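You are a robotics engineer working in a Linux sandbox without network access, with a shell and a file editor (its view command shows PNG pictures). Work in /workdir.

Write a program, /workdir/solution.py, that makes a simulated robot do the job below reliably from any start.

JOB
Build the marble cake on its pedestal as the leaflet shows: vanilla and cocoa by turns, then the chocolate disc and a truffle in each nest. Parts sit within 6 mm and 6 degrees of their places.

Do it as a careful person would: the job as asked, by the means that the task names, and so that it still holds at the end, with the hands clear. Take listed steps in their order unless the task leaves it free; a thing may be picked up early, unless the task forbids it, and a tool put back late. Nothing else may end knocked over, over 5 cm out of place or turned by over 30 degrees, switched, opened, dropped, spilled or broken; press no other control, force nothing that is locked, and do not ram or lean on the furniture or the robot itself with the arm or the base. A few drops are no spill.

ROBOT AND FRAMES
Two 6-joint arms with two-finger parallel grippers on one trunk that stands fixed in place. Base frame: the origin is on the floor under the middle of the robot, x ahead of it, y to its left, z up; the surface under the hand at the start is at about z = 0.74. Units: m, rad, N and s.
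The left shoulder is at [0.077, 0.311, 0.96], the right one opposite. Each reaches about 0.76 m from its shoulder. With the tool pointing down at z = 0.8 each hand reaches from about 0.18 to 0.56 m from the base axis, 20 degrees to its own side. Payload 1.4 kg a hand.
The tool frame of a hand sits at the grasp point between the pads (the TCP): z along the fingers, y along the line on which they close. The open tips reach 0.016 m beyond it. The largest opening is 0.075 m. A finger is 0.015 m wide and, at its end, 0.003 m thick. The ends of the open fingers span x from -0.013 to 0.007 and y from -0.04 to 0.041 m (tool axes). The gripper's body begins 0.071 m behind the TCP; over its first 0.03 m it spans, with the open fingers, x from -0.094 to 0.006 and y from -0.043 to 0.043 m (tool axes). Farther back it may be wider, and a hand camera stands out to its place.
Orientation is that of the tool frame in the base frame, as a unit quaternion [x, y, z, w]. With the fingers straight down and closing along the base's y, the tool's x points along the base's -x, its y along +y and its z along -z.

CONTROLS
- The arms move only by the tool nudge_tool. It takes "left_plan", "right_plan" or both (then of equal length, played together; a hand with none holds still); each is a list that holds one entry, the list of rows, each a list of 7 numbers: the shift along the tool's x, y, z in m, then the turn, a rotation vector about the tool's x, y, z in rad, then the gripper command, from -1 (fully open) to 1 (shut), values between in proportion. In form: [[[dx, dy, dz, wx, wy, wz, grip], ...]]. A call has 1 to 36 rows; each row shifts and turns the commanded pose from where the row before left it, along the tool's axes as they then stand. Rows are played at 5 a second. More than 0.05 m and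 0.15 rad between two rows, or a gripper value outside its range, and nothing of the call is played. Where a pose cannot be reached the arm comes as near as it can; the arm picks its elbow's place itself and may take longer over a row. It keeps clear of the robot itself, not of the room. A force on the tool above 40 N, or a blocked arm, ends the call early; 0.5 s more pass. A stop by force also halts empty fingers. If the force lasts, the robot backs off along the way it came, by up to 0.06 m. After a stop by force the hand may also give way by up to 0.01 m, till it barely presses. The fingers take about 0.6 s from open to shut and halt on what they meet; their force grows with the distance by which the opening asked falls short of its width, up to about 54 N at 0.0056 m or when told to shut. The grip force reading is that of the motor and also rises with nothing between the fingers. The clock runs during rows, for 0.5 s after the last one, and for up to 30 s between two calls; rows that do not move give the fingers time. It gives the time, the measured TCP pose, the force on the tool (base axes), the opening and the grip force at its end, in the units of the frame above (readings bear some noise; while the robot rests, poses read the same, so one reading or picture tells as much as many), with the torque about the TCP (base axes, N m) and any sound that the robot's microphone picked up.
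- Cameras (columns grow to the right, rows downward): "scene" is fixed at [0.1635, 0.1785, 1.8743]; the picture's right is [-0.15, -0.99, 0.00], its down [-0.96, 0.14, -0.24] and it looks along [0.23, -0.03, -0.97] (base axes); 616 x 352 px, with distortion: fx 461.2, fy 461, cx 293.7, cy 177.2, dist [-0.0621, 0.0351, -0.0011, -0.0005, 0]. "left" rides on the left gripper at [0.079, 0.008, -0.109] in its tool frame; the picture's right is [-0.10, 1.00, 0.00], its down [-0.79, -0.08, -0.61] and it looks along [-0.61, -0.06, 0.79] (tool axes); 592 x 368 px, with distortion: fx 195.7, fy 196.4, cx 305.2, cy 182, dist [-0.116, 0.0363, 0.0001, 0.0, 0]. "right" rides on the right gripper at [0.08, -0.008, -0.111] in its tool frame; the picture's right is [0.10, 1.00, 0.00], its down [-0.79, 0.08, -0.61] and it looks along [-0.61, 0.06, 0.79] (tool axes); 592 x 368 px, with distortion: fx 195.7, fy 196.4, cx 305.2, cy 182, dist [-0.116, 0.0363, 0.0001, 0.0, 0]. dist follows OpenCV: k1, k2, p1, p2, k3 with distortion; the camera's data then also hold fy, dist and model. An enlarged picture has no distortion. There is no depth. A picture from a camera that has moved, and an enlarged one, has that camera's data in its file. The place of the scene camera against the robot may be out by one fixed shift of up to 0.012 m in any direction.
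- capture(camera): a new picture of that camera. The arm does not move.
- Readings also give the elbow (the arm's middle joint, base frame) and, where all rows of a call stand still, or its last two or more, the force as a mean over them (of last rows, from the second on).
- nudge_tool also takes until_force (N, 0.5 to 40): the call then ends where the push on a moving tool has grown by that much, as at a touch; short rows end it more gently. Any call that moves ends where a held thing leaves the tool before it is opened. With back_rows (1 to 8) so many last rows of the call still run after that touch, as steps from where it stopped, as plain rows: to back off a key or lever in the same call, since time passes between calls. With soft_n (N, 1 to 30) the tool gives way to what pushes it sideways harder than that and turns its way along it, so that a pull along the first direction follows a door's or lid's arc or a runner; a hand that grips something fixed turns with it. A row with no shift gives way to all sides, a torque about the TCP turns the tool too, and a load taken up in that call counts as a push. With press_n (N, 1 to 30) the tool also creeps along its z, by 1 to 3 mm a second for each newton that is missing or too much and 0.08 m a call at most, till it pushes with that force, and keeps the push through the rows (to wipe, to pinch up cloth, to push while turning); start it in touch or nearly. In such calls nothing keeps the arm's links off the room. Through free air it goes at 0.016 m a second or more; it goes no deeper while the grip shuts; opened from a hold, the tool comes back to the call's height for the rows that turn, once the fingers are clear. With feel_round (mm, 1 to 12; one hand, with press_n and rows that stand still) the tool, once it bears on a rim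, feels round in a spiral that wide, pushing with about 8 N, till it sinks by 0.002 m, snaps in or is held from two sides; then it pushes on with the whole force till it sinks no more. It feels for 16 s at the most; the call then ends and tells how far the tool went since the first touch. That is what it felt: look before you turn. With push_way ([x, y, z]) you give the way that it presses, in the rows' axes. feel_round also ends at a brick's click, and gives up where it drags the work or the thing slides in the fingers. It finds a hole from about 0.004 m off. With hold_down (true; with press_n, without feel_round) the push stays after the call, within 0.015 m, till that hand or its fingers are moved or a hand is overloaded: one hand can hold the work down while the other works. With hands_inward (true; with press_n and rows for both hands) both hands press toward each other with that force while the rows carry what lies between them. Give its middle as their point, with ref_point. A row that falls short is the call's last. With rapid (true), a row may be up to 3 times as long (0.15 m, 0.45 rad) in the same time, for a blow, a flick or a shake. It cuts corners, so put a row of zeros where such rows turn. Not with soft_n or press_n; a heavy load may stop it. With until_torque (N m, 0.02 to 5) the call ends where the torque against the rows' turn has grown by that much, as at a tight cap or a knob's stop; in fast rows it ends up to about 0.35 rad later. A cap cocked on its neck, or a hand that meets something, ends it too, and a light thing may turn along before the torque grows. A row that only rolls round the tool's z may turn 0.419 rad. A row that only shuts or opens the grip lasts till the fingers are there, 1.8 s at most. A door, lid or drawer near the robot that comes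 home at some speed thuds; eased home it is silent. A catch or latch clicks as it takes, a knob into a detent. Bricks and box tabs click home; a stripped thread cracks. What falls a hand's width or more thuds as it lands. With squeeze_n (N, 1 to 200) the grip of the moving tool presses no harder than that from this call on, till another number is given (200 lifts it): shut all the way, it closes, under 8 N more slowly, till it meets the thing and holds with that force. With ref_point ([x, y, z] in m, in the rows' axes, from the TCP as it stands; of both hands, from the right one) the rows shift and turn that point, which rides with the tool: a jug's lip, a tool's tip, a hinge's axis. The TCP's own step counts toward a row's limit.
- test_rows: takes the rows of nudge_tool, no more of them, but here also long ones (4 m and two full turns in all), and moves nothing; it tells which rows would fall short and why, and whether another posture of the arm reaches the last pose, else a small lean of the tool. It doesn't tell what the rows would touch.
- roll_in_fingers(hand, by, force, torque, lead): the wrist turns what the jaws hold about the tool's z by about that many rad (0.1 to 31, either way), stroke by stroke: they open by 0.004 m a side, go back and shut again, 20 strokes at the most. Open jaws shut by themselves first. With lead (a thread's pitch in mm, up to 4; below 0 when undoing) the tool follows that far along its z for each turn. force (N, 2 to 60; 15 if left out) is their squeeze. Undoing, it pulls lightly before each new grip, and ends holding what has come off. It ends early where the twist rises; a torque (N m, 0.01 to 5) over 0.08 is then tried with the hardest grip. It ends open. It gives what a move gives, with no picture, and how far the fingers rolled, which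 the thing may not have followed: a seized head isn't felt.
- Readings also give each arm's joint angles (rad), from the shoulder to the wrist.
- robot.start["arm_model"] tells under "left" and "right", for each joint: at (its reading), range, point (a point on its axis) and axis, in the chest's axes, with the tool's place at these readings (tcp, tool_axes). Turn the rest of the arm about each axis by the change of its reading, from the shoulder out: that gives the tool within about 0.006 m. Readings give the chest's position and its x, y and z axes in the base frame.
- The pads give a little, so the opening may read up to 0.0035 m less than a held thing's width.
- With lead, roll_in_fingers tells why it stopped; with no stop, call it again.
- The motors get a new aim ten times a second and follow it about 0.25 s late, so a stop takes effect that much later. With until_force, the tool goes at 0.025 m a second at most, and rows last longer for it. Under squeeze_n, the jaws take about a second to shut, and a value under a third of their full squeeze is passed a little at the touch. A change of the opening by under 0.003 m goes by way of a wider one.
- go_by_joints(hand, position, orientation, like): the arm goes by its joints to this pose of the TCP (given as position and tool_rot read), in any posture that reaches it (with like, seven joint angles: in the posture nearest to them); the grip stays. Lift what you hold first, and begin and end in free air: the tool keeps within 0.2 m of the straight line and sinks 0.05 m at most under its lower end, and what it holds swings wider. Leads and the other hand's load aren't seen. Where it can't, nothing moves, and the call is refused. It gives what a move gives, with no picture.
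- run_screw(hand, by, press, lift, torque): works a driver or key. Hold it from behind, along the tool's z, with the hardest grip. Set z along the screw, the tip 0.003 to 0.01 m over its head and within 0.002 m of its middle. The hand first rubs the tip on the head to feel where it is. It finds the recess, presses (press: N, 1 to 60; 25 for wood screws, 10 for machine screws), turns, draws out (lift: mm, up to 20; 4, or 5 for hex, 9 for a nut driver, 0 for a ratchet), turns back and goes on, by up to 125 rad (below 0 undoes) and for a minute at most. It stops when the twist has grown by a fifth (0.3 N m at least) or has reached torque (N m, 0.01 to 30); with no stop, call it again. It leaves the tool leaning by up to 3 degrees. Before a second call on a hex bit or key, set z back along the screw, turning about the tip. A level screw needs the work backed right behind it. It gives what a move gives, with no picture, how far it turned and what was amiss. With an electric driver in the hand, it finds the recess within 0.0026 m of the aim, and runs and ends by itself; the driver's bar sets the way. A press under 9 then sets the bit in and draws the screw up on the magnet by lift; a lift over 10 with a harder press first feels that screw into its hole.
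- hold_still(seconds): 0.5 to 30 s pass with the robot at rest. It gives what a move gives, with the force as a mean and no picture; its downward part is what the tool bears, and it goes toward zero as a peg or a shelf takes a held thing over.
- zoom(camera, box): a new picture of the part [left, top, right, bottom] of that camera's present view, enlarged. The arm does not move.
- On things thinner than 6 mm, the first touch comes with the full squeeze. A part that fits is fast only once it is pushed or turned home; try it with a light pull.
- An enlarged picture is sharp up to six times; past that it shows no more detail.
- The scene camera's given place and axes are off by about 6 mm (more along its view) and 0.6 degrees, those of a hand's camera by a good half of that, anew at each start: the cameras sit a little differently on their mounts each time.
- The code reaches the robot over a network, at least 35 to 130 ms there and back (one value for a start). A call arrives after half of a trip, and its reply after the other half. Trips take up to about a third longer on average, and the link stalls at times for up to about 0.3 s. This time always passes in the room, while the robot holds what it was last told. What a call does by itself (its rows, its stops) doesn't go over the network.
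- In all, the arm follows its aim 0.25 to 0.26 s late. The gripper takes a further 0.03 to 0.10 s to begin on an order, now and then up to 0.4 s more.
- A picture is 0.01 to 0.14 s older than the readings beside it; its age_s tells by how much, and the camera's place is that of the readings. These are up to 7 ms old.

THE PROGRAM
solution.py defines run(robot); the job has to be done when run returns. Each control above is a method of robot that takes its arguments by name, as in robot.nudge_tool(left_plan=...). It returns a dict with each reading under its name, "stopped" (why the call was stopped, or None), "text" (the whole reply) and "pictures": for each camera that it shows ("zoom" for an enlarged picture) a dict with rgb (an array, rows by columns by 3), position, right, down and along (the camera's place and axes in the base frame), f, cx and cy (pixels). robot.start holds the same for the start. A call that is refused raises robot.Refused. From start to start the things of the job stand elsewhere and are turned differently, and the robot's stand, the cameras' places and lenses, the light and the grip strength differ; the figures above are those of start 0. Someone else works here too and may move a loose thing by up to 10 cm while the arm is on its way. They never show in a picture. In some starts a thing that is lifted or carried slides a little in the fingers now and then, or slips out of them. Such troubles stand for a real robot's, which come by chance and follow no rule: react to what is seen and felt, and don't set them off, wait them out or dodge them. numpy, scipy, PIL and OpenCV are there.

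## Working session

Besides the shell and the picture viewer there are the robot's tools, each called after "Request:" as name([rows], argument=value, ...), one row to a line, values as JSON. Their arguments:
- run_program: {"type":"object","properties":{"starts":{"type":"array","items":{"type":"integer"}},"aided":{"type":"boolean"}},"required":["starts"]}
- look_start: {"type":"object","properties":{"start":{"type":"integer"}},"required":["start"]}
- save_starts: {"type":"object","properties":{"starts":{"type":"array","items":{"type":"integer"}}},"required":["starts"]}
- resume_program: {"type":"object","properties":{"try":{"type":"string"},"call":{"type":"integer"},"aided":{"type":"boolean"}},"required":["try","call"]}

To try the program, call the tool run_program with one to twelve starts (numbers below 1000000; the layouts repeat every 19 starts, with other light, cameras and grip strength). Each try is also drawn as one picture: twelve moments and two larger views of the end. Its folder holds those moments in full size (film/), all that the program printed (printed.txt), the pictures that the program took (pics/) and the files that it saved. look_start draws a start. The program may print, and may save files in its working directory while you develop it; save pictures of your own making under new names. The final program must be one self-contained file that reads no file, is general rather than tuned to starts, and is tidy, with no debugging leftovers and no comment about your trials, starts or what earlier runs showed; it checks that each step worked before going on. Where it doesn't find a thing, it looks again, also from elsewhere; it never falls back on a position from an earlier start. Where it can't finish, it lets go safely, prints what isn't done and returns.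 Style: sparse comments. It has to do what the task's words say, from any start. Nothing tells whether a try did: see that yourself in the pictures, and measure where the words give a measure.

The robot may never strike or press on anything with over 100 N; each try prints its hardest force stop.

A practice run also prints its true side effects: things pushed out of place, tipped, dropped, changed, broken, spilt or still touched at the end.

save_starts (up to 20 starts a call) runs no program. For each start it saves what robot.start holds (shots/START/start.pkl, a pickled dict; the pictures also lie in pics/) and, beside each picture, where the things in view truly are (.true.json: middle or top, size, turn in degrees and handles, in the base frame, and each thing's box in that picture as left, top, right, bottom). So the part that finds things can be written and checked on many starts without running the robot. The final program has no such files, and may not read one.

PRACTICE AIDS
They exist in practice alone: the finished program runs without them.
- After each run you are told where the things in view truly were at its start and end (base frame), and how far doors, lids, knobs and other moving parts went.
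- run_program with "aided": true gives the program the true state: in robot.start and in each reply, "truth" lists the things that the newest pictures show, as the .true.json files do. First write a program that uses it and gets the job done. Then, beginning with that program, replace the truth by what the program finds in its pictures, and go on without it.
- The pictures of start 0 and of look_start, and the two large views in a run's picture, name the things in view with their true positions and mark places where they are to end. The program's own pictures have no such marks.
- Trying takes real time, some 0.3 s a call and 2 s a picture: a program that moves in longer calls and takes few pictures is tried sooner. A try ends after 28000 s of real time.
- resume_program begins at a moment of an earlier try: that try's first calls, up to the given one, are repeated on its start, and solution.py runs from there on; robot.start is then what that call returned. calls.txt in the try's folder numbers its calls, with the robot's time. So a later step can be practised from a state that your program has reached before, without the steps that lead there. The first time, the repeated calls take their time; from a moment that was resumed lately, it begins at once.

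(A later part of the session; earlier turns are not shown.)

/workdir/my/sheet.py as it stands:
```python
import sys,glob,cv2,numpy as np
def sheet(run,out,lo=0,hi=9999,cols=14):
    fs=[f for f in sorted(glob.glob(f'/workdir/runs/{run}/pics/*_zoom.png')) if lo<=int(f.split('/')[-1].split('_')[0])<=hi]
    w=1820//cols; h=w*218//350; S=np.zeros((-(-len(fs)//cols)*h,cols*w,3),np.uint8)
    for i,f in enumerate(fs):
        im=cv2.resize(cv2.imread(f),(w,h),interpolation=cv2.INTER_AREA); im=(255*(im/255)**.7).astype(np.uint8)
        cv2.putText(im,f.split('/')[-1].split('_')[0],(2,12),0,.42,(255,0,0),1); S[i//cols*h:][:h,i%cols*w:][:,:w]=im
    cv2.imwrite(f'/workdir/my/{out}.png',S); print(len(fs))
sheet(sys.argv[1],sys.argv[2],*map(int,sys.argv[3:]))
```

View /workdir/my/c.png

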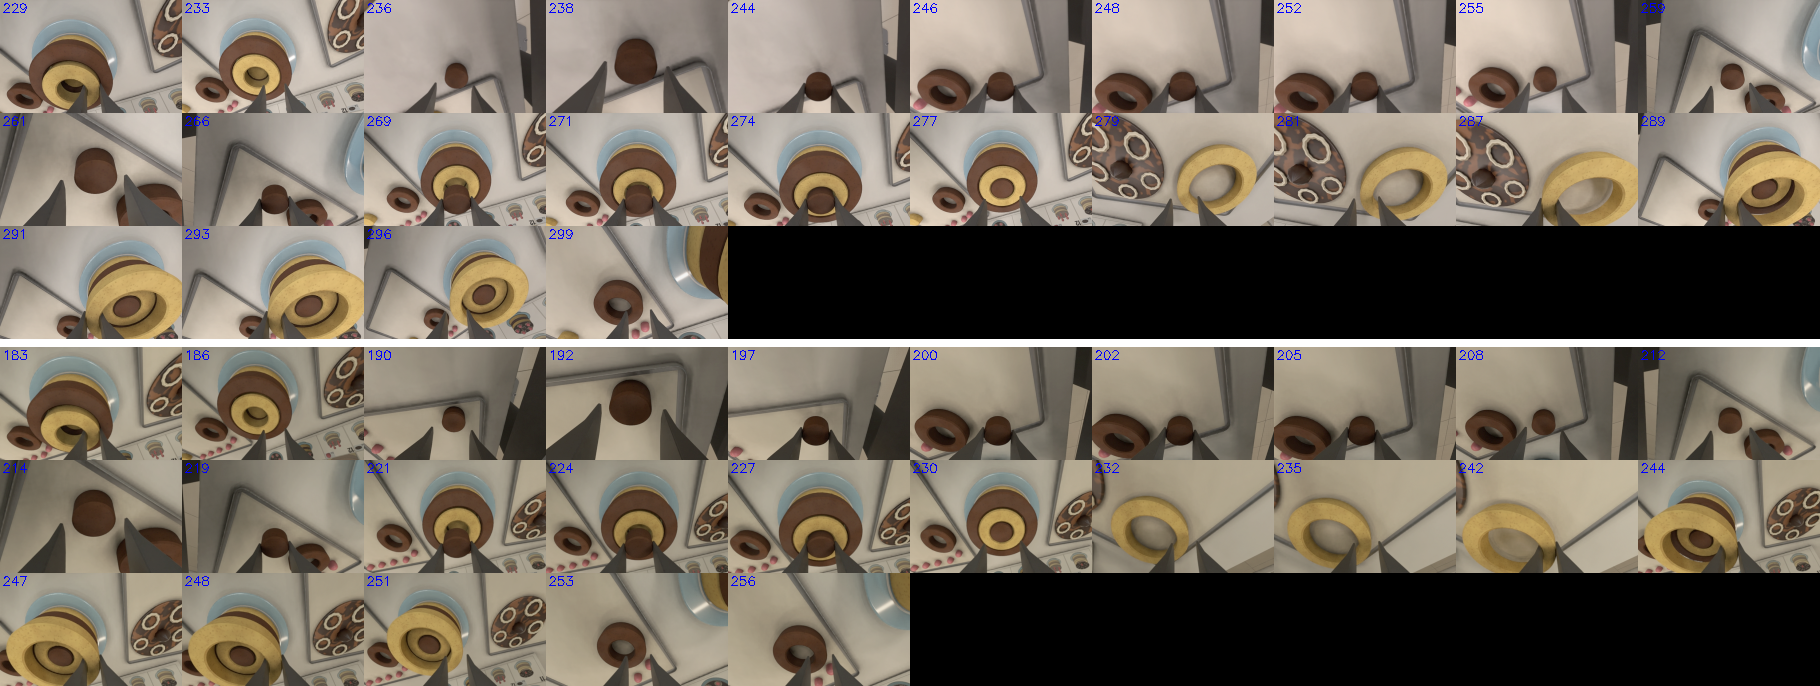

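Request:
run_program(starts=[124,125,126,127,128,129,130,131,132,133,134,135], aided=false)

```text
start 124: the program ran to its end; ended at 701 s after 520 calls; force stops 0; side effects: none; picture: runs/019_start124/film.png
truly, at the start (base frame, m): cake pedestal middle [0.466, 0.217, 0.76], turned -95.0 degrees; large vanilla ring middle [0.388, 0.561, 0.758], turned -90.0 degrees; small cocoa ring middle [0.359, 0.025, 0.758], turned -90.0 degrees; vanilla core middle [0.354, -0.176, 0.758], turned 7.0 degrees; large cocoa ring middle [0.388, 0.405, 0.758], turned -90.0 degrees; small vanilla ring middle [0.359, -0.095, 0.758], turned -90.0 degrees; cocoa core middle [0.469, -0.251, 0.754], turned -168.0 degrees; large vanilla ring middle [0.544, 0.561, 0.758], turned -90.0 degrees; small cocoa ring middle [0.461, 0.04, 0.758], turned -176.0 degrees; vanilla core middle [0.467, -0.146, 0.758], turned 3.0 degrees; marbled chocolate disc middle [0.544, 0.405, 0.761], turned -90.0 degrees; pink truffle middle [0.572, 0.047, 0.755], turned -90.0 degrees; pink truffle middle [0.568, -0.019, 0.755], turned -2.0 degrees; pink truffle middle [0.572, -0.063, 0.755], turned -90.0 degrees; pink truffle middle [0.572, -0.118, 0.755], turned -90.0 degrees; pink truffle middle [0.569, -0.197, 0.755], turned -7.0 degrees
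truly, at the end (base frame, m): cake pedestal middle [0.466, 0.217, 0.76], turned -95.0 degrees; large vanilla ring middle [0.466, 0.217, 0.794], turned -135.0 degrees; small cocoa ring middle [0.466, 0.217, 0.794], turned -58.0 degrees; vanilla core middle [0.466, 0.218, 0.794], turned 35.0 degrees; large cocoa ring middle [0.466, 0.219, 0.822], turned -121.0 degrees; small vanilla ring middle [0.465, 0.217, 0.822], turned -72.0 degrees; cocoa core middle [0.466, 0.218, 0.822], turned -107.0 degrees; large vanilla ring middle [0.466, 0.218, 0.85], turned -149.0 degrees; small cocoa ring middle [0.466, 0.217, 0.85], turned -160.0 degrees; vanilla core middle [0.466, 0.216, 0.85], turned 64.0 degrees; marbled chocolate disc middle [0.465, 0.217, 0.881], turned -91.0 degrees; pink truffle middle [0.481, 0.26, 0.881], turned -29.0 degrees; pink truffle middle [0.429, 0.246, 0.881], turned -7.0 degrees; pink truffle middle [0.511, 0.216, 0.881], turned -26.0 degrees; pink truffle middle [0.428, 0.191, 0.881], turned -78.0 degrees; pink truffle middle [0.48, 0.172, 0.881], turned 51.0 degrees

start 125: the program ran to its end; ended at 652 s after 470 calls; force stops 0; side effects: none; picture: runs/019_start125/film.png
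truly, at the start (base frame, m): cake pedestal middle [0.418, 0.262, 0.76], turned -96.0 degrees; large vanilla ring middle [0.311, 0.621, 0.758], turned -85.0 degrees; small cocoa ring middle [0.309, 0.075, 0.758], turned -90.0 degrees; vanilla core middle [0.463, -0.076, 0.758], turned 114.0 degrees; large cocoa ring middle [0.324, 0.466, 0.758], turned -85.0 degrees; small vanilla ring middle [0.347, -0.25, 0.754], turned 80.0 degrees; cocoa core middle [0.489, -0.202, 0.754], turned 124.0 degrees; large vanilla ring middle [0.467, 0.634, 0.758], turned -85.0 degrees; small cocoa ring middle [0.429, 0.075, 0.758], turned -90.0 degrees; vanilla core middle [0.336, -0.026, 0.758], turned 57.0 degrees; marbled chocolate disc middle [0.479, 0.479, 0.761], turned -85.0 degrees; pink truffle middle [0.522, 0.097, 0.755], turned -90.0 degrees; pink truffle middle [0.522, 0.042, 0.755], turned -90.0 degrees; pink truffle middle [0.522, -0.013, 0.755], turned -90.0 degrees; pink truffle middle [0.522, -0.068, 0.755], turned -90.0 degrees; pink truffle middle [0.522, -0.123, 0.755], turned -90.0 degrees
truly, at the end (base frame, m): cake pedestal middle [0.418, 0.262, 0.76], turned -96.0 degrees; large vanilla ring middle [0.418, 0.262, 0.794], turned 168.0 degrees; small cocoa ring middle [0.418, 0.262, 0.794], turned -44.0 degrees; vanilla core middle [0.417, 0.262, 0.85], turned 173.0 degrees; large cocoa ring middle [0.417, 0.261, 0.822], turned -145.0 degrees; small vanilla ring middle [0.418, 0.262, 0.822], turned 170.0 degrees; cocoa core middle [0.417, 0.262, 0.822], turned -157.0 degrees; large vanilla ring middle [0.418, 0.263, 0.85], turned -100.0 degrees; small cocoa ring middle [0.417, 0.262, 0.85], turned -60.0 degrees; vanilla core middle [0.418, 0.261,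 0.794], turned 88.0 degrees; marbled chocolate disc middle [0.417, 0.263, 0.881], turned -91.0 degrees; pink truffle middle [0.432, 0.306, 0.881], turned -75.0 degrees; pink truffle middle [0.38, 0.29, 0.881], turned -90.0 degrees; pink truffle middle [0.463, 0.263, 0.881], turned -46.0 degrees; pink truffle middle [0.38, 0.236, 0.881], turned -61.0 degrees; pink truffle middle [0.431, 0.219, 0.881], turned -44.0 degrees

start 126: the program ran to its end; ended at 686 s after 508 calls; force stops 0; side effects: none; picture: runs/019_start126/film.png
truly, at the start (base frame, m): cake pedestal middle [0.434, 0.255, 0.76], turned -90.0 degrees; large vanilla ring middle [0.326, 0.608, 0.758], turned -90.0 degrees; small cocoa ring middle [0.309, 0.075, 0.758], turned -90.0 degrees; vanilla core middle [0.497, -0.205, 0.754], turned 26.0 degrees; large cocoa ring middle [0.326, 0.452, 0.758], turned -90.0 degrees; small vanilla ring middle [0.309, -0.045, 0.758], turned -90.0 degrees; cocoa core middle [0.419, -0.066, 0.758], turned -65.0 degrees; large vanilla ring middle [0.482, 0.608, 0.758], turned -90.0 degrees; small cocoa ring middle [0.424, 0.046, 0.758], turned 64.0 degrees; vanilla core middle [0.398, -0.198, 0.754], turned 0.0 degrees; marbled chocolate disc middle [0.482, 0.452, 0.761], turned -90.0 degrees; pink truffle middle [0.522, 0.097, 0.755], turned -90.0 degrees; pink truffle middle [0.522, 0.042, 0.755], turned -90.0 degrees; pink truffle middle [0.522, -0.013, 0.755], turned -90.0 degrees; pink truffle middle [0.522, -0.068, 0.755], turned -90.0 degrees; pink truffle middle [0.526, -0.145, 0.755], turned -160.0 degrees
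truly, at the end (base frame, m): cake pedestal middle [0.434, 0.255, 0.76], turned -90.0 degrees; large vanilla ring middle [0.434, 0.253, 0.794], turned 179.0 degrees; small cocoa ring middle [0.434, 0.254, 0.794], turned -28.0 degrees; vanilla core middle [0.434, 0.255, 0.85], turned 100.0 degrees; large cocoa ring middle [0.434, 0.256, 0.822], turned -136.0 degrees; small vanilla ring middle [0.433, 0.255, 0.822], turned -46.0 degrees; cocoa core middle [0.434, 0.255, 0.822], turned -35.0 degrees; large vanilla ring middle [0.433, 0.255, 0.85], turned -145.0 degrees; small cocoa ring middle [0.433, 0.255, 0.85], turned 95.0 degrees; vanilla core middle [0.434, 0.255, 0.794], turned 76.0 degrees; marbled chocolate disc middle [0.434, 0.255, 0.881], turned -91.0 degrees; pink truffle middle [0.448, 0.298, 0.881], turned -90.0 degrees; pink truffle middle [0.398, 0.282, 0.881], turned -60.0 degrees; pink truffle middle [0.48, 0.254, 0.881], turned -32.0 degrees; pink truffle middle [0.396, 0.229, 0.881], turned -60.0 degrees; pink truffle middle [0.447, 0.211, 0.881], turned -117.0 degrees

start 127: the program ran to its end; ended at 591 s after 447 calls; force stops 0; side effects: none; picture: runs/019_start127/film.png
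truly, at the start (base frame, m): cake pedestal middle [0.419, 0.272, 0.76], turned -92.0 degrees; large vanilla ring middle [0.325, 0.628, 0.758], turned -94.0 degrees; small cocoa ring middle [0.309, 0.075, 0.758], turned -90.0 degrees; vanilla core middle [0.454, -0.037, 0.758], turned -104.0 degrees; large cocoa ring middle [0.313, 0.473, 0.758], turned -94.0 degrees; small vanilla ring middle [0.309, -0.045, 0.758], turned -90.0 degrees; cocoa core middle [0.401, -0.118, 0.758], turned -75.0 degrees; large vanilla ring middle [0.48, 0.616, 0.758], turned -94.0 degrees; small cocoa ring middle [0.429, 0.075, 0.758], turned -90.0 degrees; vanilla core middle [0.454, -0.274, 0.754], turned -58.0 degrees; marbled chocolate disc middle [0.468, 0.461, 0.761], turned -94.0 degrees; pink truffle middle [0.513, 0.081, 0.755], turned 170.0 degrees; pink truffle middle [0.509, 0.03, 0.755], turned -111.0 degrees; pink truffle middle [0.527, -0.022, 0.755], turned 8.0 degrees; pink truffle middle [0.51, -0.07, 0.755], turned -164.0 degrees; pink truffle middle [0.518, -0.138, 0.755], turned 145.0 degrees
truly, at the end (base frame, m): cake pedestal middle [0.419, 0.272, 0.76], turned -92.0 degrees; large vanilla ring middle [0.418, 0.272, 0.794], turned -155.0 degrees; small cocoa ring middle [0.418, 0.273, 0.794], turned -30.0 degrees; vanilla core middle [0.418, 0.273, 0.794], turned -59.0 degrees; large cocoa ring middle [0.418, 0.271, 0.822], turned -140.0 degrees; small vanilla ring middle [0.418, 0.273, 0.822], turned -30.0 degrees; cocoa core middle [0.418, 0.272, 0.822], turned -32.0 degrees; large vanilla ring middle [0.418, 0.272, 0.85], turned -156.0 degrees; small cocoa ring middle [0.419, 0.272, 0.85], turned -59.0 degrees; vanilla core middle [0.418, 0.272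, 0.85], turned 35.0 degrees; marbled chocolate disc middle [0.419, 0.272, 0.881], turned -90.0 degrees; pink truffle middle [0.433, 0.316, 0.881], turned -175.0 degrees; pink truffle middle [0.382, 0.299, 0.881], turned -97.0 degrees; pink truffle middle [0.464, 0.273, 0.881], turned 98.0 degrees; pink truffle middle [0.38, 0.245, 0.881], turned -59.0 degrees; pink truffle middle [0.432, 0.229, 0.881], turned 146.0 degrees

start 128: the program ran to its end; ended at 601 s after 458 calls; force stops 0; side effects: none; picture: runs/019_start128/film.png
truly, at the start (base frame, m): cake pedestal middle [0.384, 0.205, 0.76], turned -90.0 degrees; large vanilla ring middle [0.265, 0.57, 0.758], turned -89.0 degrees; small cocoa ring middle [0.259, 0.025, 0.758], turned -90.0 degrees; vanilla core middle [0.24, -0.254, 0.754], turned -1.0 degrees; large cocoa ring middle [0.267, 0.414, 0.758], turned -89.0 degrees; small vanilla ring middle [0.259, -0.095, 0.758], turned -90.0 degrees; cocoa core middle [0.363, -0.131, 0.758], turned -66.0 degrees; large vanilla ring middle [0.421, 0.572, 0.758], turned -89.0 degrees; small cocoa ring middle [0.379, 0.025, 0.758], turned -90.0 degrees; vanilla core middle [0.334, -0.254, 0.754], turned -43.0 degrees; marbled chocolate disc middle [0.423, 0.416, 0.761], turned -89.0 degrees; pink truffle middle [0.472, 0.047, 0.755], turned -90.0 degrees; pink truffle middle [0.495, 0.0, 0.755], turned -117.0 degrees; pink truffle middle [0.472, -0.063, 0.755], turned -90.0 degrees; pink truffle middle [0.477, -0.156, 0.755], turned -7.0 degrees; pink truffle middle [0.461, -0.237, 0.751], turned -178.0 degrees
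truly, at the end (base frame, m): cake pedestal middle [0.384, 0.205, 0.76], turned -90.0 degrees; large vanilla ring middle [0.383, 0.205, 0.794], turned -164.0 degrees; small cocoa ring middle [0.384, 0.205, 0.794], turned -43.0 degrees; vanilla core middle [0.385, 0.205, 0.794], turned 121.0 degrees; large cocoa ring middle [0.383, 0.204, 0.822], turned -164.0 degrees; small vanilla ring middle [0.383, 0.204, 0.822], turned -46.0 degrees; cocoa core middle [0.384, 0.204, 0.822], turned -34.0 degrees; large vanilla ring middle [0.384, 0.205, 0.85], turned -149.0 degrees; small cocoa ring middle [0.383, 0.204, 0.85], turned -58.0 degrees; vanilla core middle [0.383, 0.204, 0.85], turned 33.0 degrees; marbled chocolate disc middle [0.385, 0.204, 0.881], turned -90.0 degrees; pink truffle middle [0.399, 0.247, 0.881], turned -105.0 degrees; pink truffle middle [0.348, 0.232, 0.881], turned -72.0 degrees; pink truffle middle [0.43, 0.203, 0.881], turned -46.0 degrees; pink truffle middle [0.347, 0.177, 0.881], turned 21.0 degrees; pink truffle middle [0.4, 0.161, 0.881], turned -177.0 degrees

start 129: the program ran to its end; ended at 766 s after 576 calls; force stops 0; side effects: none; picture: runs/019_start129/film.png
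truly, at the start (base frame, m): cake pedestal middle [0.484, 0.205, 0.76], turned -90.0 degrees; large vanilla ring middle [0.385, 0.566, 0.758], turned -90.0 degrees; small cocoa ring middle [0.359, 0.025, 0.758], turned -90.0 degrees; vanilla core middle [0.314, 0.183, 0.754], turned -23.0 degrees; large cocoa ring middle [0.384, 0.41, 0.758], turned -90.0 degrees; small vanilla ring middle [0.454, -0.284, 0.754], turned -98.0 degrees; cocoa core middle [0.51, -0.079, 0.758], turned -136.0 degrees; large vanilla ring middle [0.541, 0.565, 0.758], turned -90.0 degrees; small cocoa ring middle [0.479, 0.025, 0.758], turned -90.0 degrees; vanilla core middle [0.367, -0.184, 0.758], turned -135.0 degrees; marbled chocolate disc middle [0.54, 0.409, 0.761], turned -90.0 degrees; pink truffle middle [0.572, 0.047, 0.755], turned -90.0 degrees; pink truffle middle [0.572, -0.008, 0.755], turned -90.0 degrees; pink truffle middle [0.585, -0.051, 0.755], turned -99.0 degrees; pink truffle middle [0.58, -0.127, 0.755], turned 134.0 degrees; pink truffle middle [0.572, -0.173, 0.755], turned -90.0 degrees
truly, at the end (base frame, m): cake pedestal middle [0.484, 0.205, 0.76], turned -90.0 degrees; large vanilla ring middle [0.484, 0.205, 0.794], turned -134.0 degrees; small cocoa ring middle [0.483, 0.204, 0.794], turned -60.0 degrees; vanilla core middle [0.484, 0.204, 0.794], turned 6.0 degrees; large cocoa ring middle [0.483, 0.207, 0.822], turned -123.0 degrees; small vanilla ring middle [0.483, 0.208, 0.822], turned -28.0 degrees; cocoa core middle [0.484, 0.207, 0.822], turned -92.0 degrees; large vanilla ring middle [0.483, 0.205, 0.85], turned -107.0 degrees; small cocoa ring middle [0.483, 0.206, 0.85], turned -44.0 degrees; vanilla core middle [0.483, 0.207,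 0.85], turned -74.0 degrees; marbled chocolate disc middle [0.483, 0.205, 0.881], turned -92.0 degrees; pink truffle middle [0.499, 0.249, 0.881], turned -45.0 degrees; pink truffle middle [0.448, 0.233, 0.881], turned -63.0 degrees; pink truffle middle [0.529, 0.204, 0.881], turned -25.0 degrees; pink truffle middle [0.445, 0.179, 0.881], turned 145.0 degrees; pink truffle middle [0.496, 0.161, 0.881], turned -45.0 degrees

start 130: the program ran to its end; ended at 700 s after 501 calls; force stops 0; side effects: none; picture: runs/019_start130/film.png
truly, at the start (base frame, m): cake pedestal middle [0.434, 0.205, 0.76], turned -90.0 degrees; large vanilla ring middle [0.326, 0.558, 0.758], turned -90.0 degrees; small cocoa ring middle [0.309, 0.025, 0.758], turned -90.0 degrees; vanilla core middle [0.464, -0.292, 0.754], turned 144.0 degrees; large cocoa ring middle [0.326, 0.402, 0.758], turned -90.0 degrees; small vanilla ring middle [0.309, -0.095, 0.758], turned -90.0 degrees; cocoa core middle [0.458, -0.186, 0.758], turned 46.0 degrees; large vanilla ring middle [0.482, 0.558, 0.758], turned -90.0 degrees; small cocoa ring middle [0.429, 0.025, 0.758], turned -90.0 degrees; vanilla core middle [0.372, -0.324, 0.754], turned -84.0 degrees; marbled chocolate disc middle [0.482, 0.402, 0.761], turned -90.0 degrees; pink truffle middle [0.515, 0.039, 0.755], turned -31.0 degrees; pink truffle middle [0.522, -0.008, 0.755], turned -90.0 degrees; pink truffle middle [0.522, -0.063, 0.755], turned -90.0 degrees; pink truffle middle [0.522, -0.118, 0.755], turned -90.0 degrees; pink truffle middle [0.522, -0.173, 0.755], turned -90.0 degrees
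truly, at the end (base frame, m): cake pedestal middle [0.434, 0.205, 0.76], turned -90.0 degrees; large vanilla ring middle [0.434, 0.205, 0.794], turned -152.0 degrees; small cocoa ring middle [0.434, 0.205, 0.794], turned -75.0 degrees; vanilla core middle [0.434, 0.204, 0.85], turned -140.0 degrees; large cocoa ring middle [0.434, 0.205, 0.822], turned -151.0 degrees; small vanilla ring middle [0.435, 0.204, 0.822], turned -61.0 degrees; cocoa core middle [0.435, 0.205, 0.822], turned 106.0 degrees; large vanilla ring middle [0.434, 0.206, 0.85], turned -134.0 degrees; small cocoa ring middle [0.434, 0.205, 0.85], turned -72.0 degrees; vanilla core middle [0.434, 0.206, 0.794], turned 8.0 degrees; marbled chocolate disc middle [0.433, 0.205, 0.881], turned -89.0 degrees; pink truffle middle [0.445, 0.25, 0.881], turned -31.0 degrees; pink truffle middle [0.395, 0.232, 0.881], turned -32.0 degrees; pink truffle middle [0.48, 0.206, 0.881], turned -26.0 degrees; pink truffle middle [0.397, 0.179, 0.881], turned -47.0 degrees; pink truffle middle [0.447, 0.162, 0.881], turned -46.0 degrees

start 131: the program ran to its end; ended at 715 s after 502 calls; force stops 0; side effects: none; picture: runs/019_start131/film.png
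truly, at the start (base frame, m): cake pedestal middle [0.367, 0.158, 0.76], turned -92.0 degrees; large vanilla ring middle [0.283, 0.511, 0.758], turned -90.0 degrees; small cocoa ring middle [0.259, -0.025, 0.758], turned -90.0 degrees; vanilla core middle [0.355, -0.348, 0.754], turned -97.0 degrees; large cocoa ring middle [0.284, 0.355, 0.758], turned -90.0 degrees; small vanilla ring middle [0.259, -0.145, 0.758], turned -90.0 degrees; cocoa core middle [0.28, -0.307, 0.754], turned -130.0 degrees; large vanilla ring middle [0.439, 0.512, 0.758], turned -90.0 degrees; small cocoa ring middle [0.379, -0.025, 0.758], turned -90.0 degrees; vanilla core middle [0.409, -0.115, 0.758], turned 160.0 degrees; marbled chocolate disc middle [0.44, 0.356, 0.761], turned -90.0 degrees; pink truffle middle [0.472, -0.003, 0.755], turned -90.0 degrees; pink truffle middle [0.494, -0.073, 0.755], turned 81.0 degrees; pink truffle middle [0.472, -0.113, 0.755], turned -90.0 degrees; pink truffle middle [0.472, -0.168, 0.755], turned -90.0 degrees; pink truffle middle [0.472, -0.223, 0.755], turned -90.0 degrees
truly, at the end (base frame, m): cake pedestal middle [0.367, 0.158, 0.76], turned -92.0 degrees; large vanilla ring middle [0.368, 0.158, 0.794], turned -150.0 degrees; small cocoa ring middle [0.367, 0.158, 0.794], turned -59.0 degrees; large cocoa ring middle [0.368, 0.158, 0.822], turned -89.0 degrees; small vanilla ring middle [0.368, 0.158, 0.822], turned -45.0 degrees; large vanilla ring middle [0.367, 0.157, 0.85], turned -150.0 degrees; small cocoa ring middle [0.368, 0.158, 0.85], turned -76.0 degrees; vanilla core middle [0.368, 0.157, 0.794], turned -141.0 degrees; marbled chocolate disc middle [0.368, 0.158, 0.881], turned -88.0 degrees; pink truffle middle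 [0.381, 0.202, 0.881], turned -87.0 degrees; pink truffle middle [0.328, 0.183, 0.881], turned 78.0 degrees; pink truffle middle [0.414, 0.16, 0.881], turned -14.0 degrees; pink truffle middle [0.331, 0.128, 0.881], turned -45.0 degrees; pink truffle middle [0.384, 0.114, 0.881], turned -15.0 degrees; large ring tray middle [0.361, 0.434, 0.745], turned -90.0 degrees; small ring tray middle [0.354, -0.113, 0.745], turned -90.0 degrees

start 132: the program ran to its end; ended at 648 s after 483 calls; force stops 0; side effects: none; picture: runs/019_start132/film.png
truly, at the start (base frame, m): cake pedestal middle [0.434, 0.255, 0.76], turned -90.0 degrees; large vanilla ring middle [0.328, 0.636, 0.758], turned -95.0 degrees; small cocoa ring middle [0.309, 0.075, 0.758], turned -90.0 degrees; vanilla core middle [0.423, -0.054, 0.758], turned -177.0 degrees; large cocoa ring middle [0.314, 0.481, 0.758], turned -95.0 degrees; small vanilla ring middle [0.309, -0.045, 0.758], turned -90.0 degrees; cocoa core middle [0.518, -0.201, 0.754], turned -179.0 degrees; large vanilla ring middle [0.483, 0.622, 0.758], turned -95.0 degrees; small cocoa ring middle [0.429, 0.075, 0.758], turned -90.0 degrees; vanilla core middle [0.402, -0.245, 0.754], turned 147.0 degrees; marbled chocolate disc middle [0.469, 0.467, 0.761], turned -95.0 degrees; pink truffle middle [0.522, 0.097, 0.755], turned -90.0 degrees; pink truffle middle [0.522, 0.042, 0.755], turned -90.0 degrees; pink truffle middle [0.522, -0.013, 0.755], turned -90.0 degrees; pink truffle middle [0.522, -0.068, 0.755], turned -90.0 degrees; pink truffle middle [0.522, -0.123, 0.755], turned -90.0 degrees
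truly, at the end (base frame, m): cake pedestal middle [0.434, 0.255, 0.76], turned -90.0 degrees; large vanilla ring middle [0.433, 0.254, 0.794], turned 175.0 degrees; small cocoa ring middle [0.433, 0.255, 0.794], turned -59.0 degrees; vanilla core middle [0.432, 0.255, 0.794], turned -147.0 degrees; large cocoa ring middle [0.433, 0.255, 0.822], turned -153.0 degrees; small vanilla ring middle [0.433, 0.256, 0.822], turned -43.0 degrees; cocoa core middle [0.433, 0.257, 0.822], turned -83.0 degrees; large vanilla ring middle [0.433, 0.256, 0.85], turned -111.0 degrees; small cocoa ring middle [0.433, 0.255, 0.85], turned -74.0 degrees; vanilla core middle [0.434, 0.256, 0.85], turned -123.0 degrees; marbled chocolate disc middle [0.434, 0.255, 0.881], turned -88.0 degrees; pink truffle middle [0.447, 0.299, 0.881], turned -75.0 degrees; pink truffle middle [0.397, 0.281, 0.881], turned -60.0 degrees; pink truffle middle [0.48, 0.257, 0.881], turned -44.0 degrees; pink truffle middle [0.397, 0.228, 0.881], turned -76.0 degrees; pink truffle middle [0.45, 0.213, 0.881], turned -44.0 degrees

start 133: the program ran to its end; ended at 651 s after 479 calls; force stops 0; side effects: none; picture: runs/019_start133/film.png
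truly, at the start (base frame, m): cake pedestal middle [0.411, 0.264, 0.76], turned -86.0 degrees; large vanilla ring middle [0.326, 0.619, 0.758], turned -88.0 degrees; small cocoa ring middle [0.309, 0.075, 0.758], turned -90.0 degrees; vanilla core middle [0.426, -0.028, 0.758], turned -90.0 degrees; large cocoa ring middle [0.332, 0.463, 0.758], turned -88.0 degrees; small vanilla ring middle [0.325, -0.112, 0.758], turned -21.0 degrees; cocoa core middle [0.505, -0.257, 0.754], turned 73.0 degrees; large vanilla ring middle [0.482, 0.624, 0.758], turned -88.0 degrees; small cocoa ring middle [0.429, 0.075, 0.758], turned -90.0 degrees; vanilla core middle [0.391, -0.219, 0.754], turned -15.0 degrees; marbled chocolate disc middle [0.488, 0.468, 0.761], turned -88.0 degrees; pink truffle middle [0.515, 0.08, 0.755], turned -76.0 degrees; pink truffle middle [0.522, 0.042, 0.755], turned -90.0 degrees; pink truffle middle [0.522, -0.013, 0.755], turned -90.0 degrees; pink truffle middle [0.497, -0.067, 0.755], turned 140.0 degrees; pink truffle middle [0.503, -0.148, 0.755], turned 176.0 degrees
truly, at the end (base frame, m): cake pedestal middle [0.411, 0.264, 0.76], turned -86.0 degrees; large vanilla ring middle [0.411, 0.265, 0.794], turned -153.0 degrees; small cocoa ring middle [0.41, 0.264, 0.794], turned -46.0 degrees; vanilla core middle [0.411, 0.264, 0.794], turned -59.0 degrees; large cocoa ring middle [0.411, 0.264, 0.822], turned -149.0 degrees; small vanilla ring middle [0.41, 0.264, 0.822], turned 26.0 degrees; cocoa core middle [0.411, 0.265, 0.822], turned 165.0 degrees; large vanilla ring middle [0.411, 0.265, 0.85], turned -147.0 degrees; small cocoa ring middle [0.411, 0.264, 0.85], turned -60.0 degrees; vanilla core middle [0.412, 0.263, 0.85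], turned 56.0 degrees; marbled chocolate disc middle [0.411, 0.264, 0.881], turned -90.0 degrees; pink truffle middle [0.425, 0.307, 0.881], turned -2.0 degrees; pink truffle middle [0.374, 0.292, 0.881], turned -76.0 degrees; pink truffle middle [0.458, 0.263, 0.881], turned -14.0 degrees; pink truffle middle [0.373, 0.238, 0.881], turned 155.0 degrees; pink truffle middle [0.424, 0.22, 0.881], turned -145.0 degrees

start 134: the program ran to its end; ended at 723 s after 532 calls; force stops 0; side effects: none; picture: runs/019_start134/film.png
truly, at the start (base frame, m): cake pedestal middle [0.484, 0.205, 0.76], turned -90.0 degrees; large vanilla ring middle [0.36, 0.572, 0.758], turned -91.0 degrees; small cocoa ring middle [0.359, 0.025, 0.758], turned -90.0 degrees; vanilla core middle [0.342, 0.177, 0.754], turned 91.0 degrees; large cocoa ring middle [0.356, 0.416, 0.758], turned -91.0 degrees; small vanilla ring middle [0.346, -0.294, 0.754], turned -87.0 degrees; cocoa core middle [0.42, -0.091, 0.758], turned 94.0 degrees; large vanilla ring middle [0.516, 0.569, 0.758], turned -91.0 degrees; small cocoa ring middle [0.479, 0.025, 0.758], turned -90.0 degrees; vanilla core middle [0.515, -0.247, 0.754], turned -28.0 degrees; marbled chocolate disc middle [0.512, 0.413, 0.761], turned -91.0 degrees; pink truffle middle [0.554, 0.039, 0.755], turned 17.0 degrees; pink truffle middle [0.572, -0.008, 0.755], turned -90.0 degrees; pink truffle middle [0.572, -0.063, 0.755], turned -90.0 degrees; pink truffle middle [0.572, -0.118, 0.755], turned -90.0 degrees; pink truffle middle [0.572, -0.173, 0.755], turned -90.0 degrees
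truly, at the end (base frame, m): cake pedestal middle [0.484, 0.205, 0.76], turned -90.0 degrees; large vanilla ring middle [0.484, 0.206, 0.794], turned -138.0 degrees; small cocoa ring middle [0.485, 0.205, 0.794], turned -59.0 degrees; vanilla core middle [0.485, 0.205, 0.794], turned 106.0 degrees; large cocoa ring middle [0.483, 0.206, 0.822], turned -137.0 degrees; small vanilla ring middle [0.484, 0.205, 0.822], turned -4.0 degrees; cocoa core middle [0.485, 0.206, 0.822], turned 125.0 degrees; large vanilla ring middle [0.483, 0.205, 0.85], turned -123.0 degrees; small cocoa ring middle [0.484, 0.205, 0.85], turned -61.0 degrees; vanilla core middle [0.484, 0.205, 0.85], turned 47.0 degrees; marbled chocolate disc middle [0.484, 0.205, 0.881], turned -90.0 degrees; pink truffle middle [0.499, 0.248, 0.881], turned 32.0 degrees; pink truffle middle [0.447, 0.233, 0.881], turned -46.0 degrees; pink truffle middle [0.53, 0.204, 0.881], turned -76.0 degrees; pink truffle middle [0.447, 0.179, 0.881], turned -92.0 degrees; pink truffle middle [0.499, 0.16, 0.881], turned -46.0 degrees

start 135: the program ran to its end; ended at 676 s after 507 calls; force stops 0; side effects: none; picture: runs/019_start135/film.png
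truly, at the start (base frame, m): cake pedestal middle [0.427, 0.167, 0.76], turned -93.0 degrees; large vanilla ring middle [0.306, 0.518, 0.758], turned -90.0 degrees; small cocoa ring middle [0.309, -0.025, 0.758], turned -90.0 degrees; vanilla core middle [0.273, 0.156, 0.754], turned -131.0 degrees; large cocoa ring middle [0.307, 0.362, 0.758], turned -90.0 degrees; small vanilla ring middle [0.309, -0.145, 0.758], turned -90.0 degrees; cocoa core middle [0.486, -0.335, 0.754], turned 42.0 degrees; large vanilla ring middle [0.462, 0.519, 0.758], turned -90.0 degrees; small cocoa ring middle [0.427, -0.103, 0.758], turned 113.0 degrees; vanilla core middle [0.287, -0.296, 0.754], turned -78.0 degrees; marbled chocolate disc middle [0.463, 0.363, 0.761], turned -90.0 degrees; pink truffle middle [0.522, -0.003, 0.755], turned -90.0 degrees; pink truffle middle [0.522, -0.058, 0.755], turned -90.0 degrees; pink truffle middle [0.522, -0.113, 0.755], turned -90.0 degrees; pink truffle middle [0.522, -0.168, 0.755], turned -90.0 degrees; pink truffle middle [0.532, -0.206, 0.755], turned -93.0 degrees
truly, at the end (base frame, m): cake pedestal middle [0.427, 0.167, 0.76], turned -93.0 degrees; large vanilla ring middle [0.426, 0.167, 0.794], turned -165.0 degrees; small cocoa ring middle [0.426, 0.167, 0.794], turned -60.0 degrees; vanilla core middle [0.427, 0.167, 0.794], turned -86.0 degrees; large cocoa ring middle [0.426, 0.166, 0.822], turned -164.0 degrees; small vanilla ring middle [0.426, 0.167, 0.822], turned -60.0 degrees; cocoa core middle [0.425, 0.166, 0.822], turned 130.0 degrees; large vanilla ring middle [0.426, 0.167, 0.85], turned -151.0 degrees; small cocoa ring middle [0.426, 0.166, 0.85], turned 116.0 degrees; vanilla core middle [0.427,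 0.165, 0.85], turned -60.0 degrees; marbled chocolate disc middle [0.426, 0.167, 0.881], turned -161.0 degrees; pink truffle middle [0.441, 0.211, 0.881], turned -31.0 degrees; pink truffle middle [0.389, 0.194, 0.881], turned -45.0 degrees; pink truffle middle [0.473, 0.168, 0.881], turned -29.0 degrees; pink truffle middle [0.389, 0.14, 0.881], turned -121.0 degrees; pink truffle middle [0.441, 0.123, 0.881], turned -31.0 degrees
```

```bash
cd /workdir; for d in runs/019_*; do echo $d go_by=$(grep -c go_by $d/calls.txt) printed=$(wc -c < $d/printed.txt) same=$(cmp -s $d/solution.py solution.py && echo y) at: $(grep go_by $d/calls.txt | awk '{print $1}' | tr '\n' ' '); done; python my/sheet.py 019_start129 a; python my/sheet.py 019_start131 b; grep -n "open(\|import os\|pickle\|truth\|print(" solution.py
```

```text
runs/019_start124 go_by=4 printed=0 same=y at: 1 8 517 519
runs/019_start125 go_by=4 printed=0 same=y at: 1 8 467 469
runs/019_start126 go_by=6 printed=0 same=y at: 1 8 58 61 505 507
runs/019_start127 go_by=4 printed=0 same=y at: 1 8 444 446
runs/019_start128 go_by=4 printed=0 same=y at: 1 8 455 457
runs/019_start129 go_by=6 printed=0 same=y at: 1 8 50 53 573 575
runs/019_start130 go_by=4 printed=0 same=y at: 1 8 498 500
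runs/019_start131 go_by=4 printed=0 same=y at: 1 8 499 501
runs/019_start132 go_by=4 printed=0 same=y at: 1 8 480 482
runs/019_start133 go_by=4 printed=0 same=y at: 1 8 476 478
runs/019_start134 go_by=4 printed=0 same=y at: 1 8 529 531
runs/019_start135 go_by=6 printed=0 same=y at: 1 8 435 436 504 506
191
168
1383:            print(f"Stopped, as {trouble}. Not in place: {missing}.")
1386:                print(f"Part {index + 1}, the {part}, is out of place.")
```

View /workdir/my/a.png

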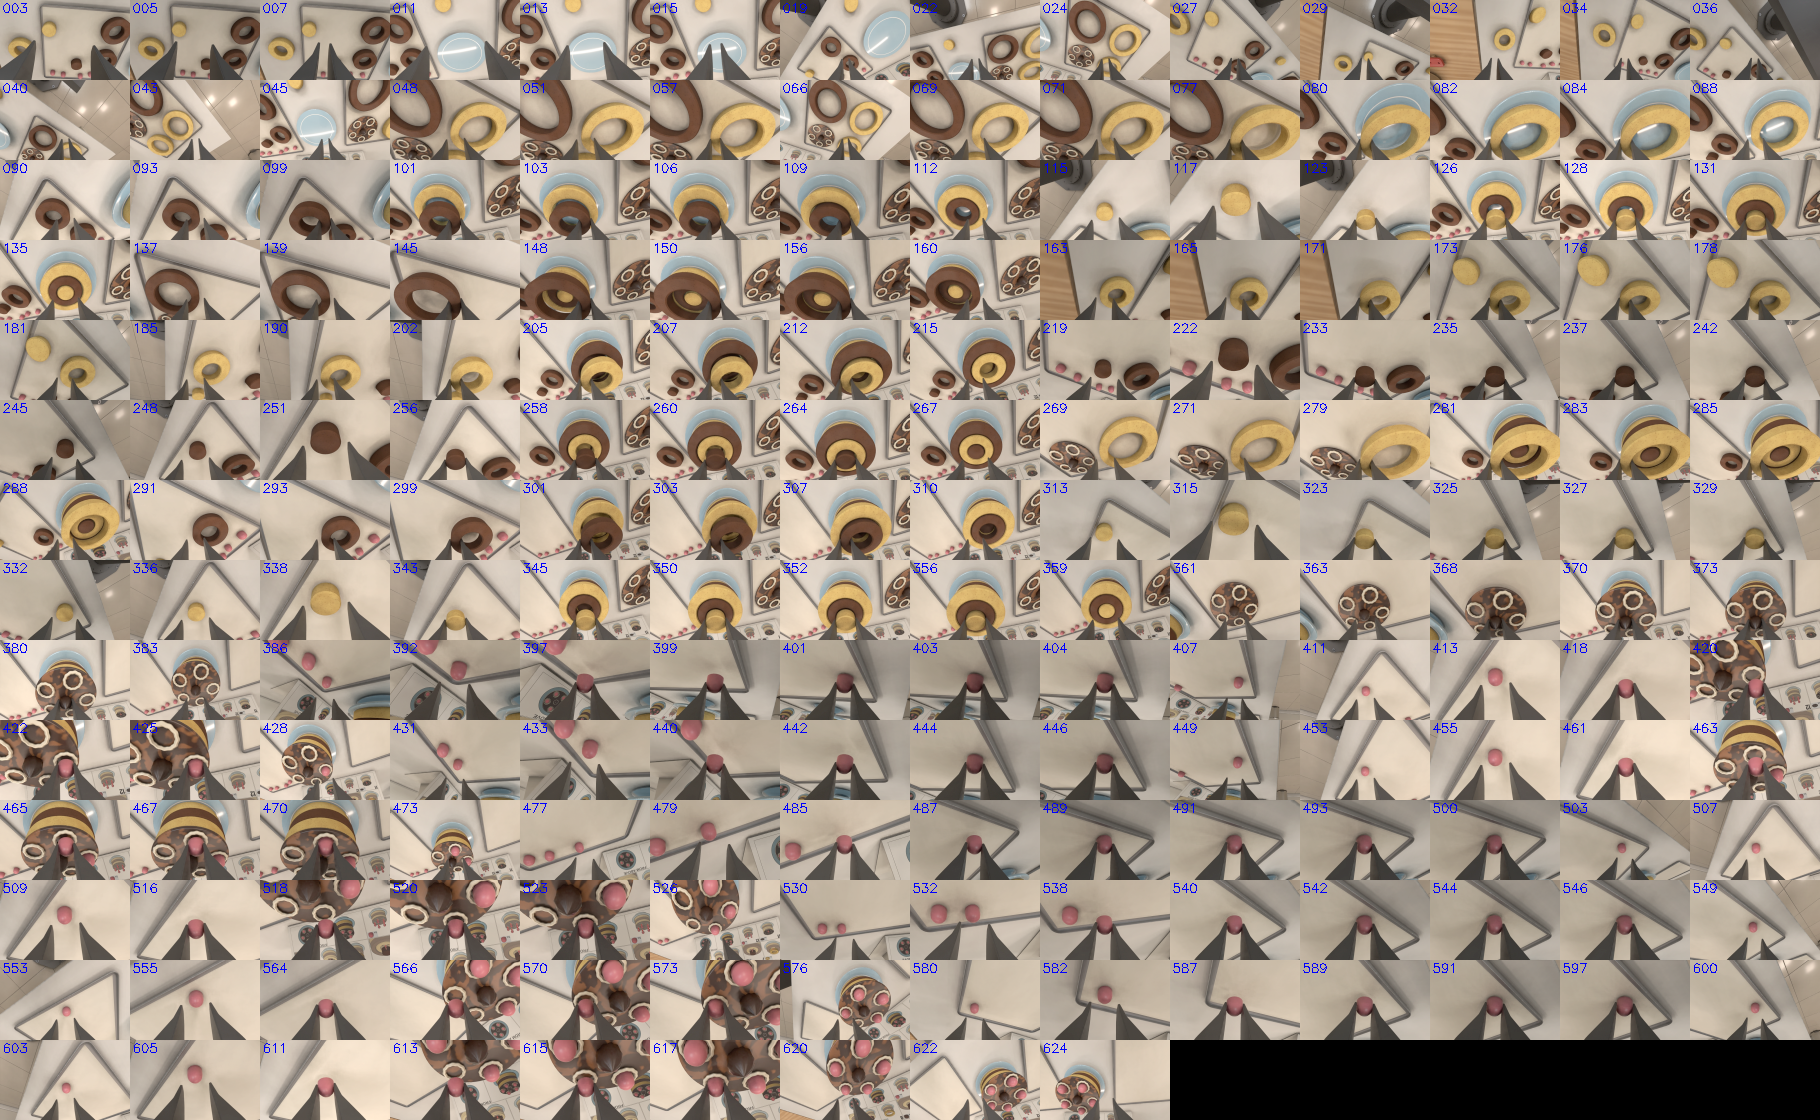

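View /workdir/my/b.png

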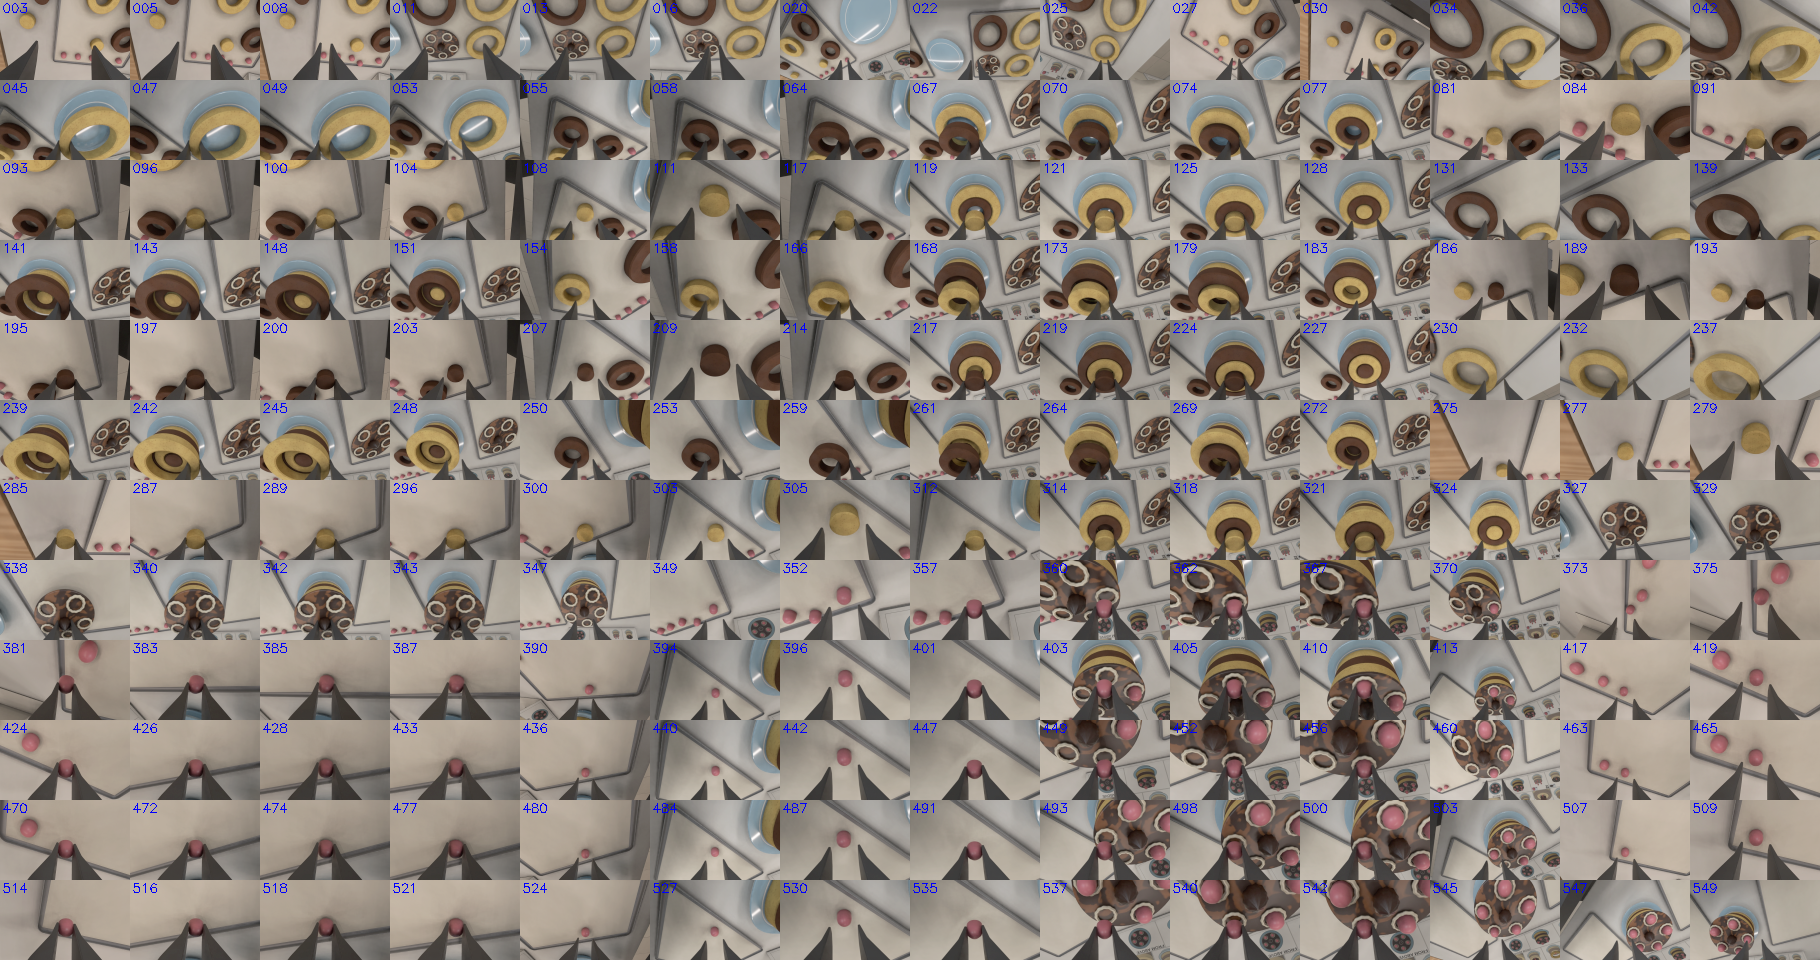

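```bash
cd /workdir && python my/sheet.py 019_start126 a 50 95 7; python my/sheet.py 019_start135 b 455 505 7;  python my/sheet.py 019_start129 c 19 66 7; python - <<'E'
import cv2,numpy as np
ims=[cv2.imread(f'/workdir/my/{n}.png') for n in 'abc']; s=np.full((8,ims[0].shape[1],3),255,np.uint8)
cv2.imwrite('/workdir/my/d.png',np.vstack([ims[0],s,ims[1],s,ims[2]]))
E
sed -n 52,64p runs/019_start126/calls.txt | tr '\n' ';'; echo; sed -n 424,442p runs/019_start135/calls.txt | tr '\n' ';'; echo; sed -n 40,56p runs/019_start129/calls.txt | tr '\n' ';'; echo; cat my/evalfind.py | head -40; cat runs/019_start129/pics/019_zoom.json
```

```text
11
17
15
52 68.1 s zoom;53 70.5 s nudge_tool;54 70.6 s zoom;55 72.3 s nudge_tool;56 74.2 s nudge_tool;57 76.7 s nudge_tool;58 77.5 s go_by_joints;59 78.7 s nudge_tool;60 80.1 s nudge_tool;61 80.8 s go_by_joints;62 83.3 s nudge_tool;63 83.4 s zoom;64 87.5 s nudge_tool;
424 562.1 s zoom;425 563.4 s nudge_tool;426 563.5 s zoom;427 564.5 s nudge_tool;428 564.5 s zoom;429 565.9 s nudge_tool;430 567.6 s nudge_tool;431 567.7 s zoom;432 571.7 s nudge_tool;433 577.0 s nudge_tool;434 577.3 s zoom;435 578.4 s go_by_joints;436 579.2 s go_by_joints;437 581.5 s nudge_tool;438 581.6 s zoom;439 585.8 s nudge_tool;440 585.9 s zoom;441 588.4 s nudge_tool;442 589.4 s nudge_tool;
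40 52.3 s zoom;41 54.4 s nudge_tool;42 55.3 s nudge_tool;43 55.4 s zoom;44 57.4 s nudge_tool;45 58.3 s nudge_tool;46 60.3 s nudge_tool;47 61.9 s nudge_tool;48 61.9 s zoom;49 63.0 s nudge_tool;50 63.7 s go_by_joints;51 64.9 s nudge_tool;52 67.2 s nudge_tool;53 68.5 s go_by_joints;54 70.8 s nudge_tool;55 70.9 s zoom;56 73.9 s nudge_tool;
import sys,re,glob,os; sys.path[:0]=['/workdir/my']
from show import *
from multiprocessing import Pool
def one(run):
    out=[]; log=open(f'/workdir/runs/{run}/log.txt').read()
    for f in sorted(glob.glob(f'/workdir/runs/{run}/look/*.pkl')):
        n=os.path.basename(f)[:-4]; W,arm,box,pic,truth=load(run,n); W.map_ground=lambda v:None
        miss=[t for t in W.things if t.pose is None]
        if not miss: continue
        t0=time.process_time(); W.look(arm,box); dt=time.process_time()-t0
        was=len(re.findall(r' \+\w+\[',re.search(r'#%d +look.*'%int(n),log)[0])); now=[t for t in miss if t.pose is not None]
        if was!=len(now) or any(t.last_pose is not None for t in now) or dt>3:
            def near(t):
                c=apply(t.pose,UP*t.kind.top/2); k=min(truth,key=lambda k:norm(k['centre']-c)); return f"{short(t)} {np.degrees(lean(t.pose)):.0f}/{k.get('tilt')} {1e3*norm(k['centre']-c):.0f}mm"
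            out.append(f'{run[-2:]} #{n} {was}>{len(now)} {dt:.0f}s '+' '.join(near(t) for t in now if t.last_pose is not None))
    return out
if __name__=='__main__':
    runs=[r.split('/')[-1] for p in sys.argv[1:] for r in sorted(glob.glob(f'/workdir/runs/{p}*'))]
    print(*sum(Pool(2).map(one,runs),[]),sep='; ')
{"position": [0.3204, 0.1292, 1.0476], "right": [0.6488, 0.761, -0.0052], "down": [0.6073, -0.5137, 0.606], "along": [0.4585, -0.3963, -0.7954], "f": 302.2, "cx": 296.2, "cy": 310.0, "age_s": 0.041}
```

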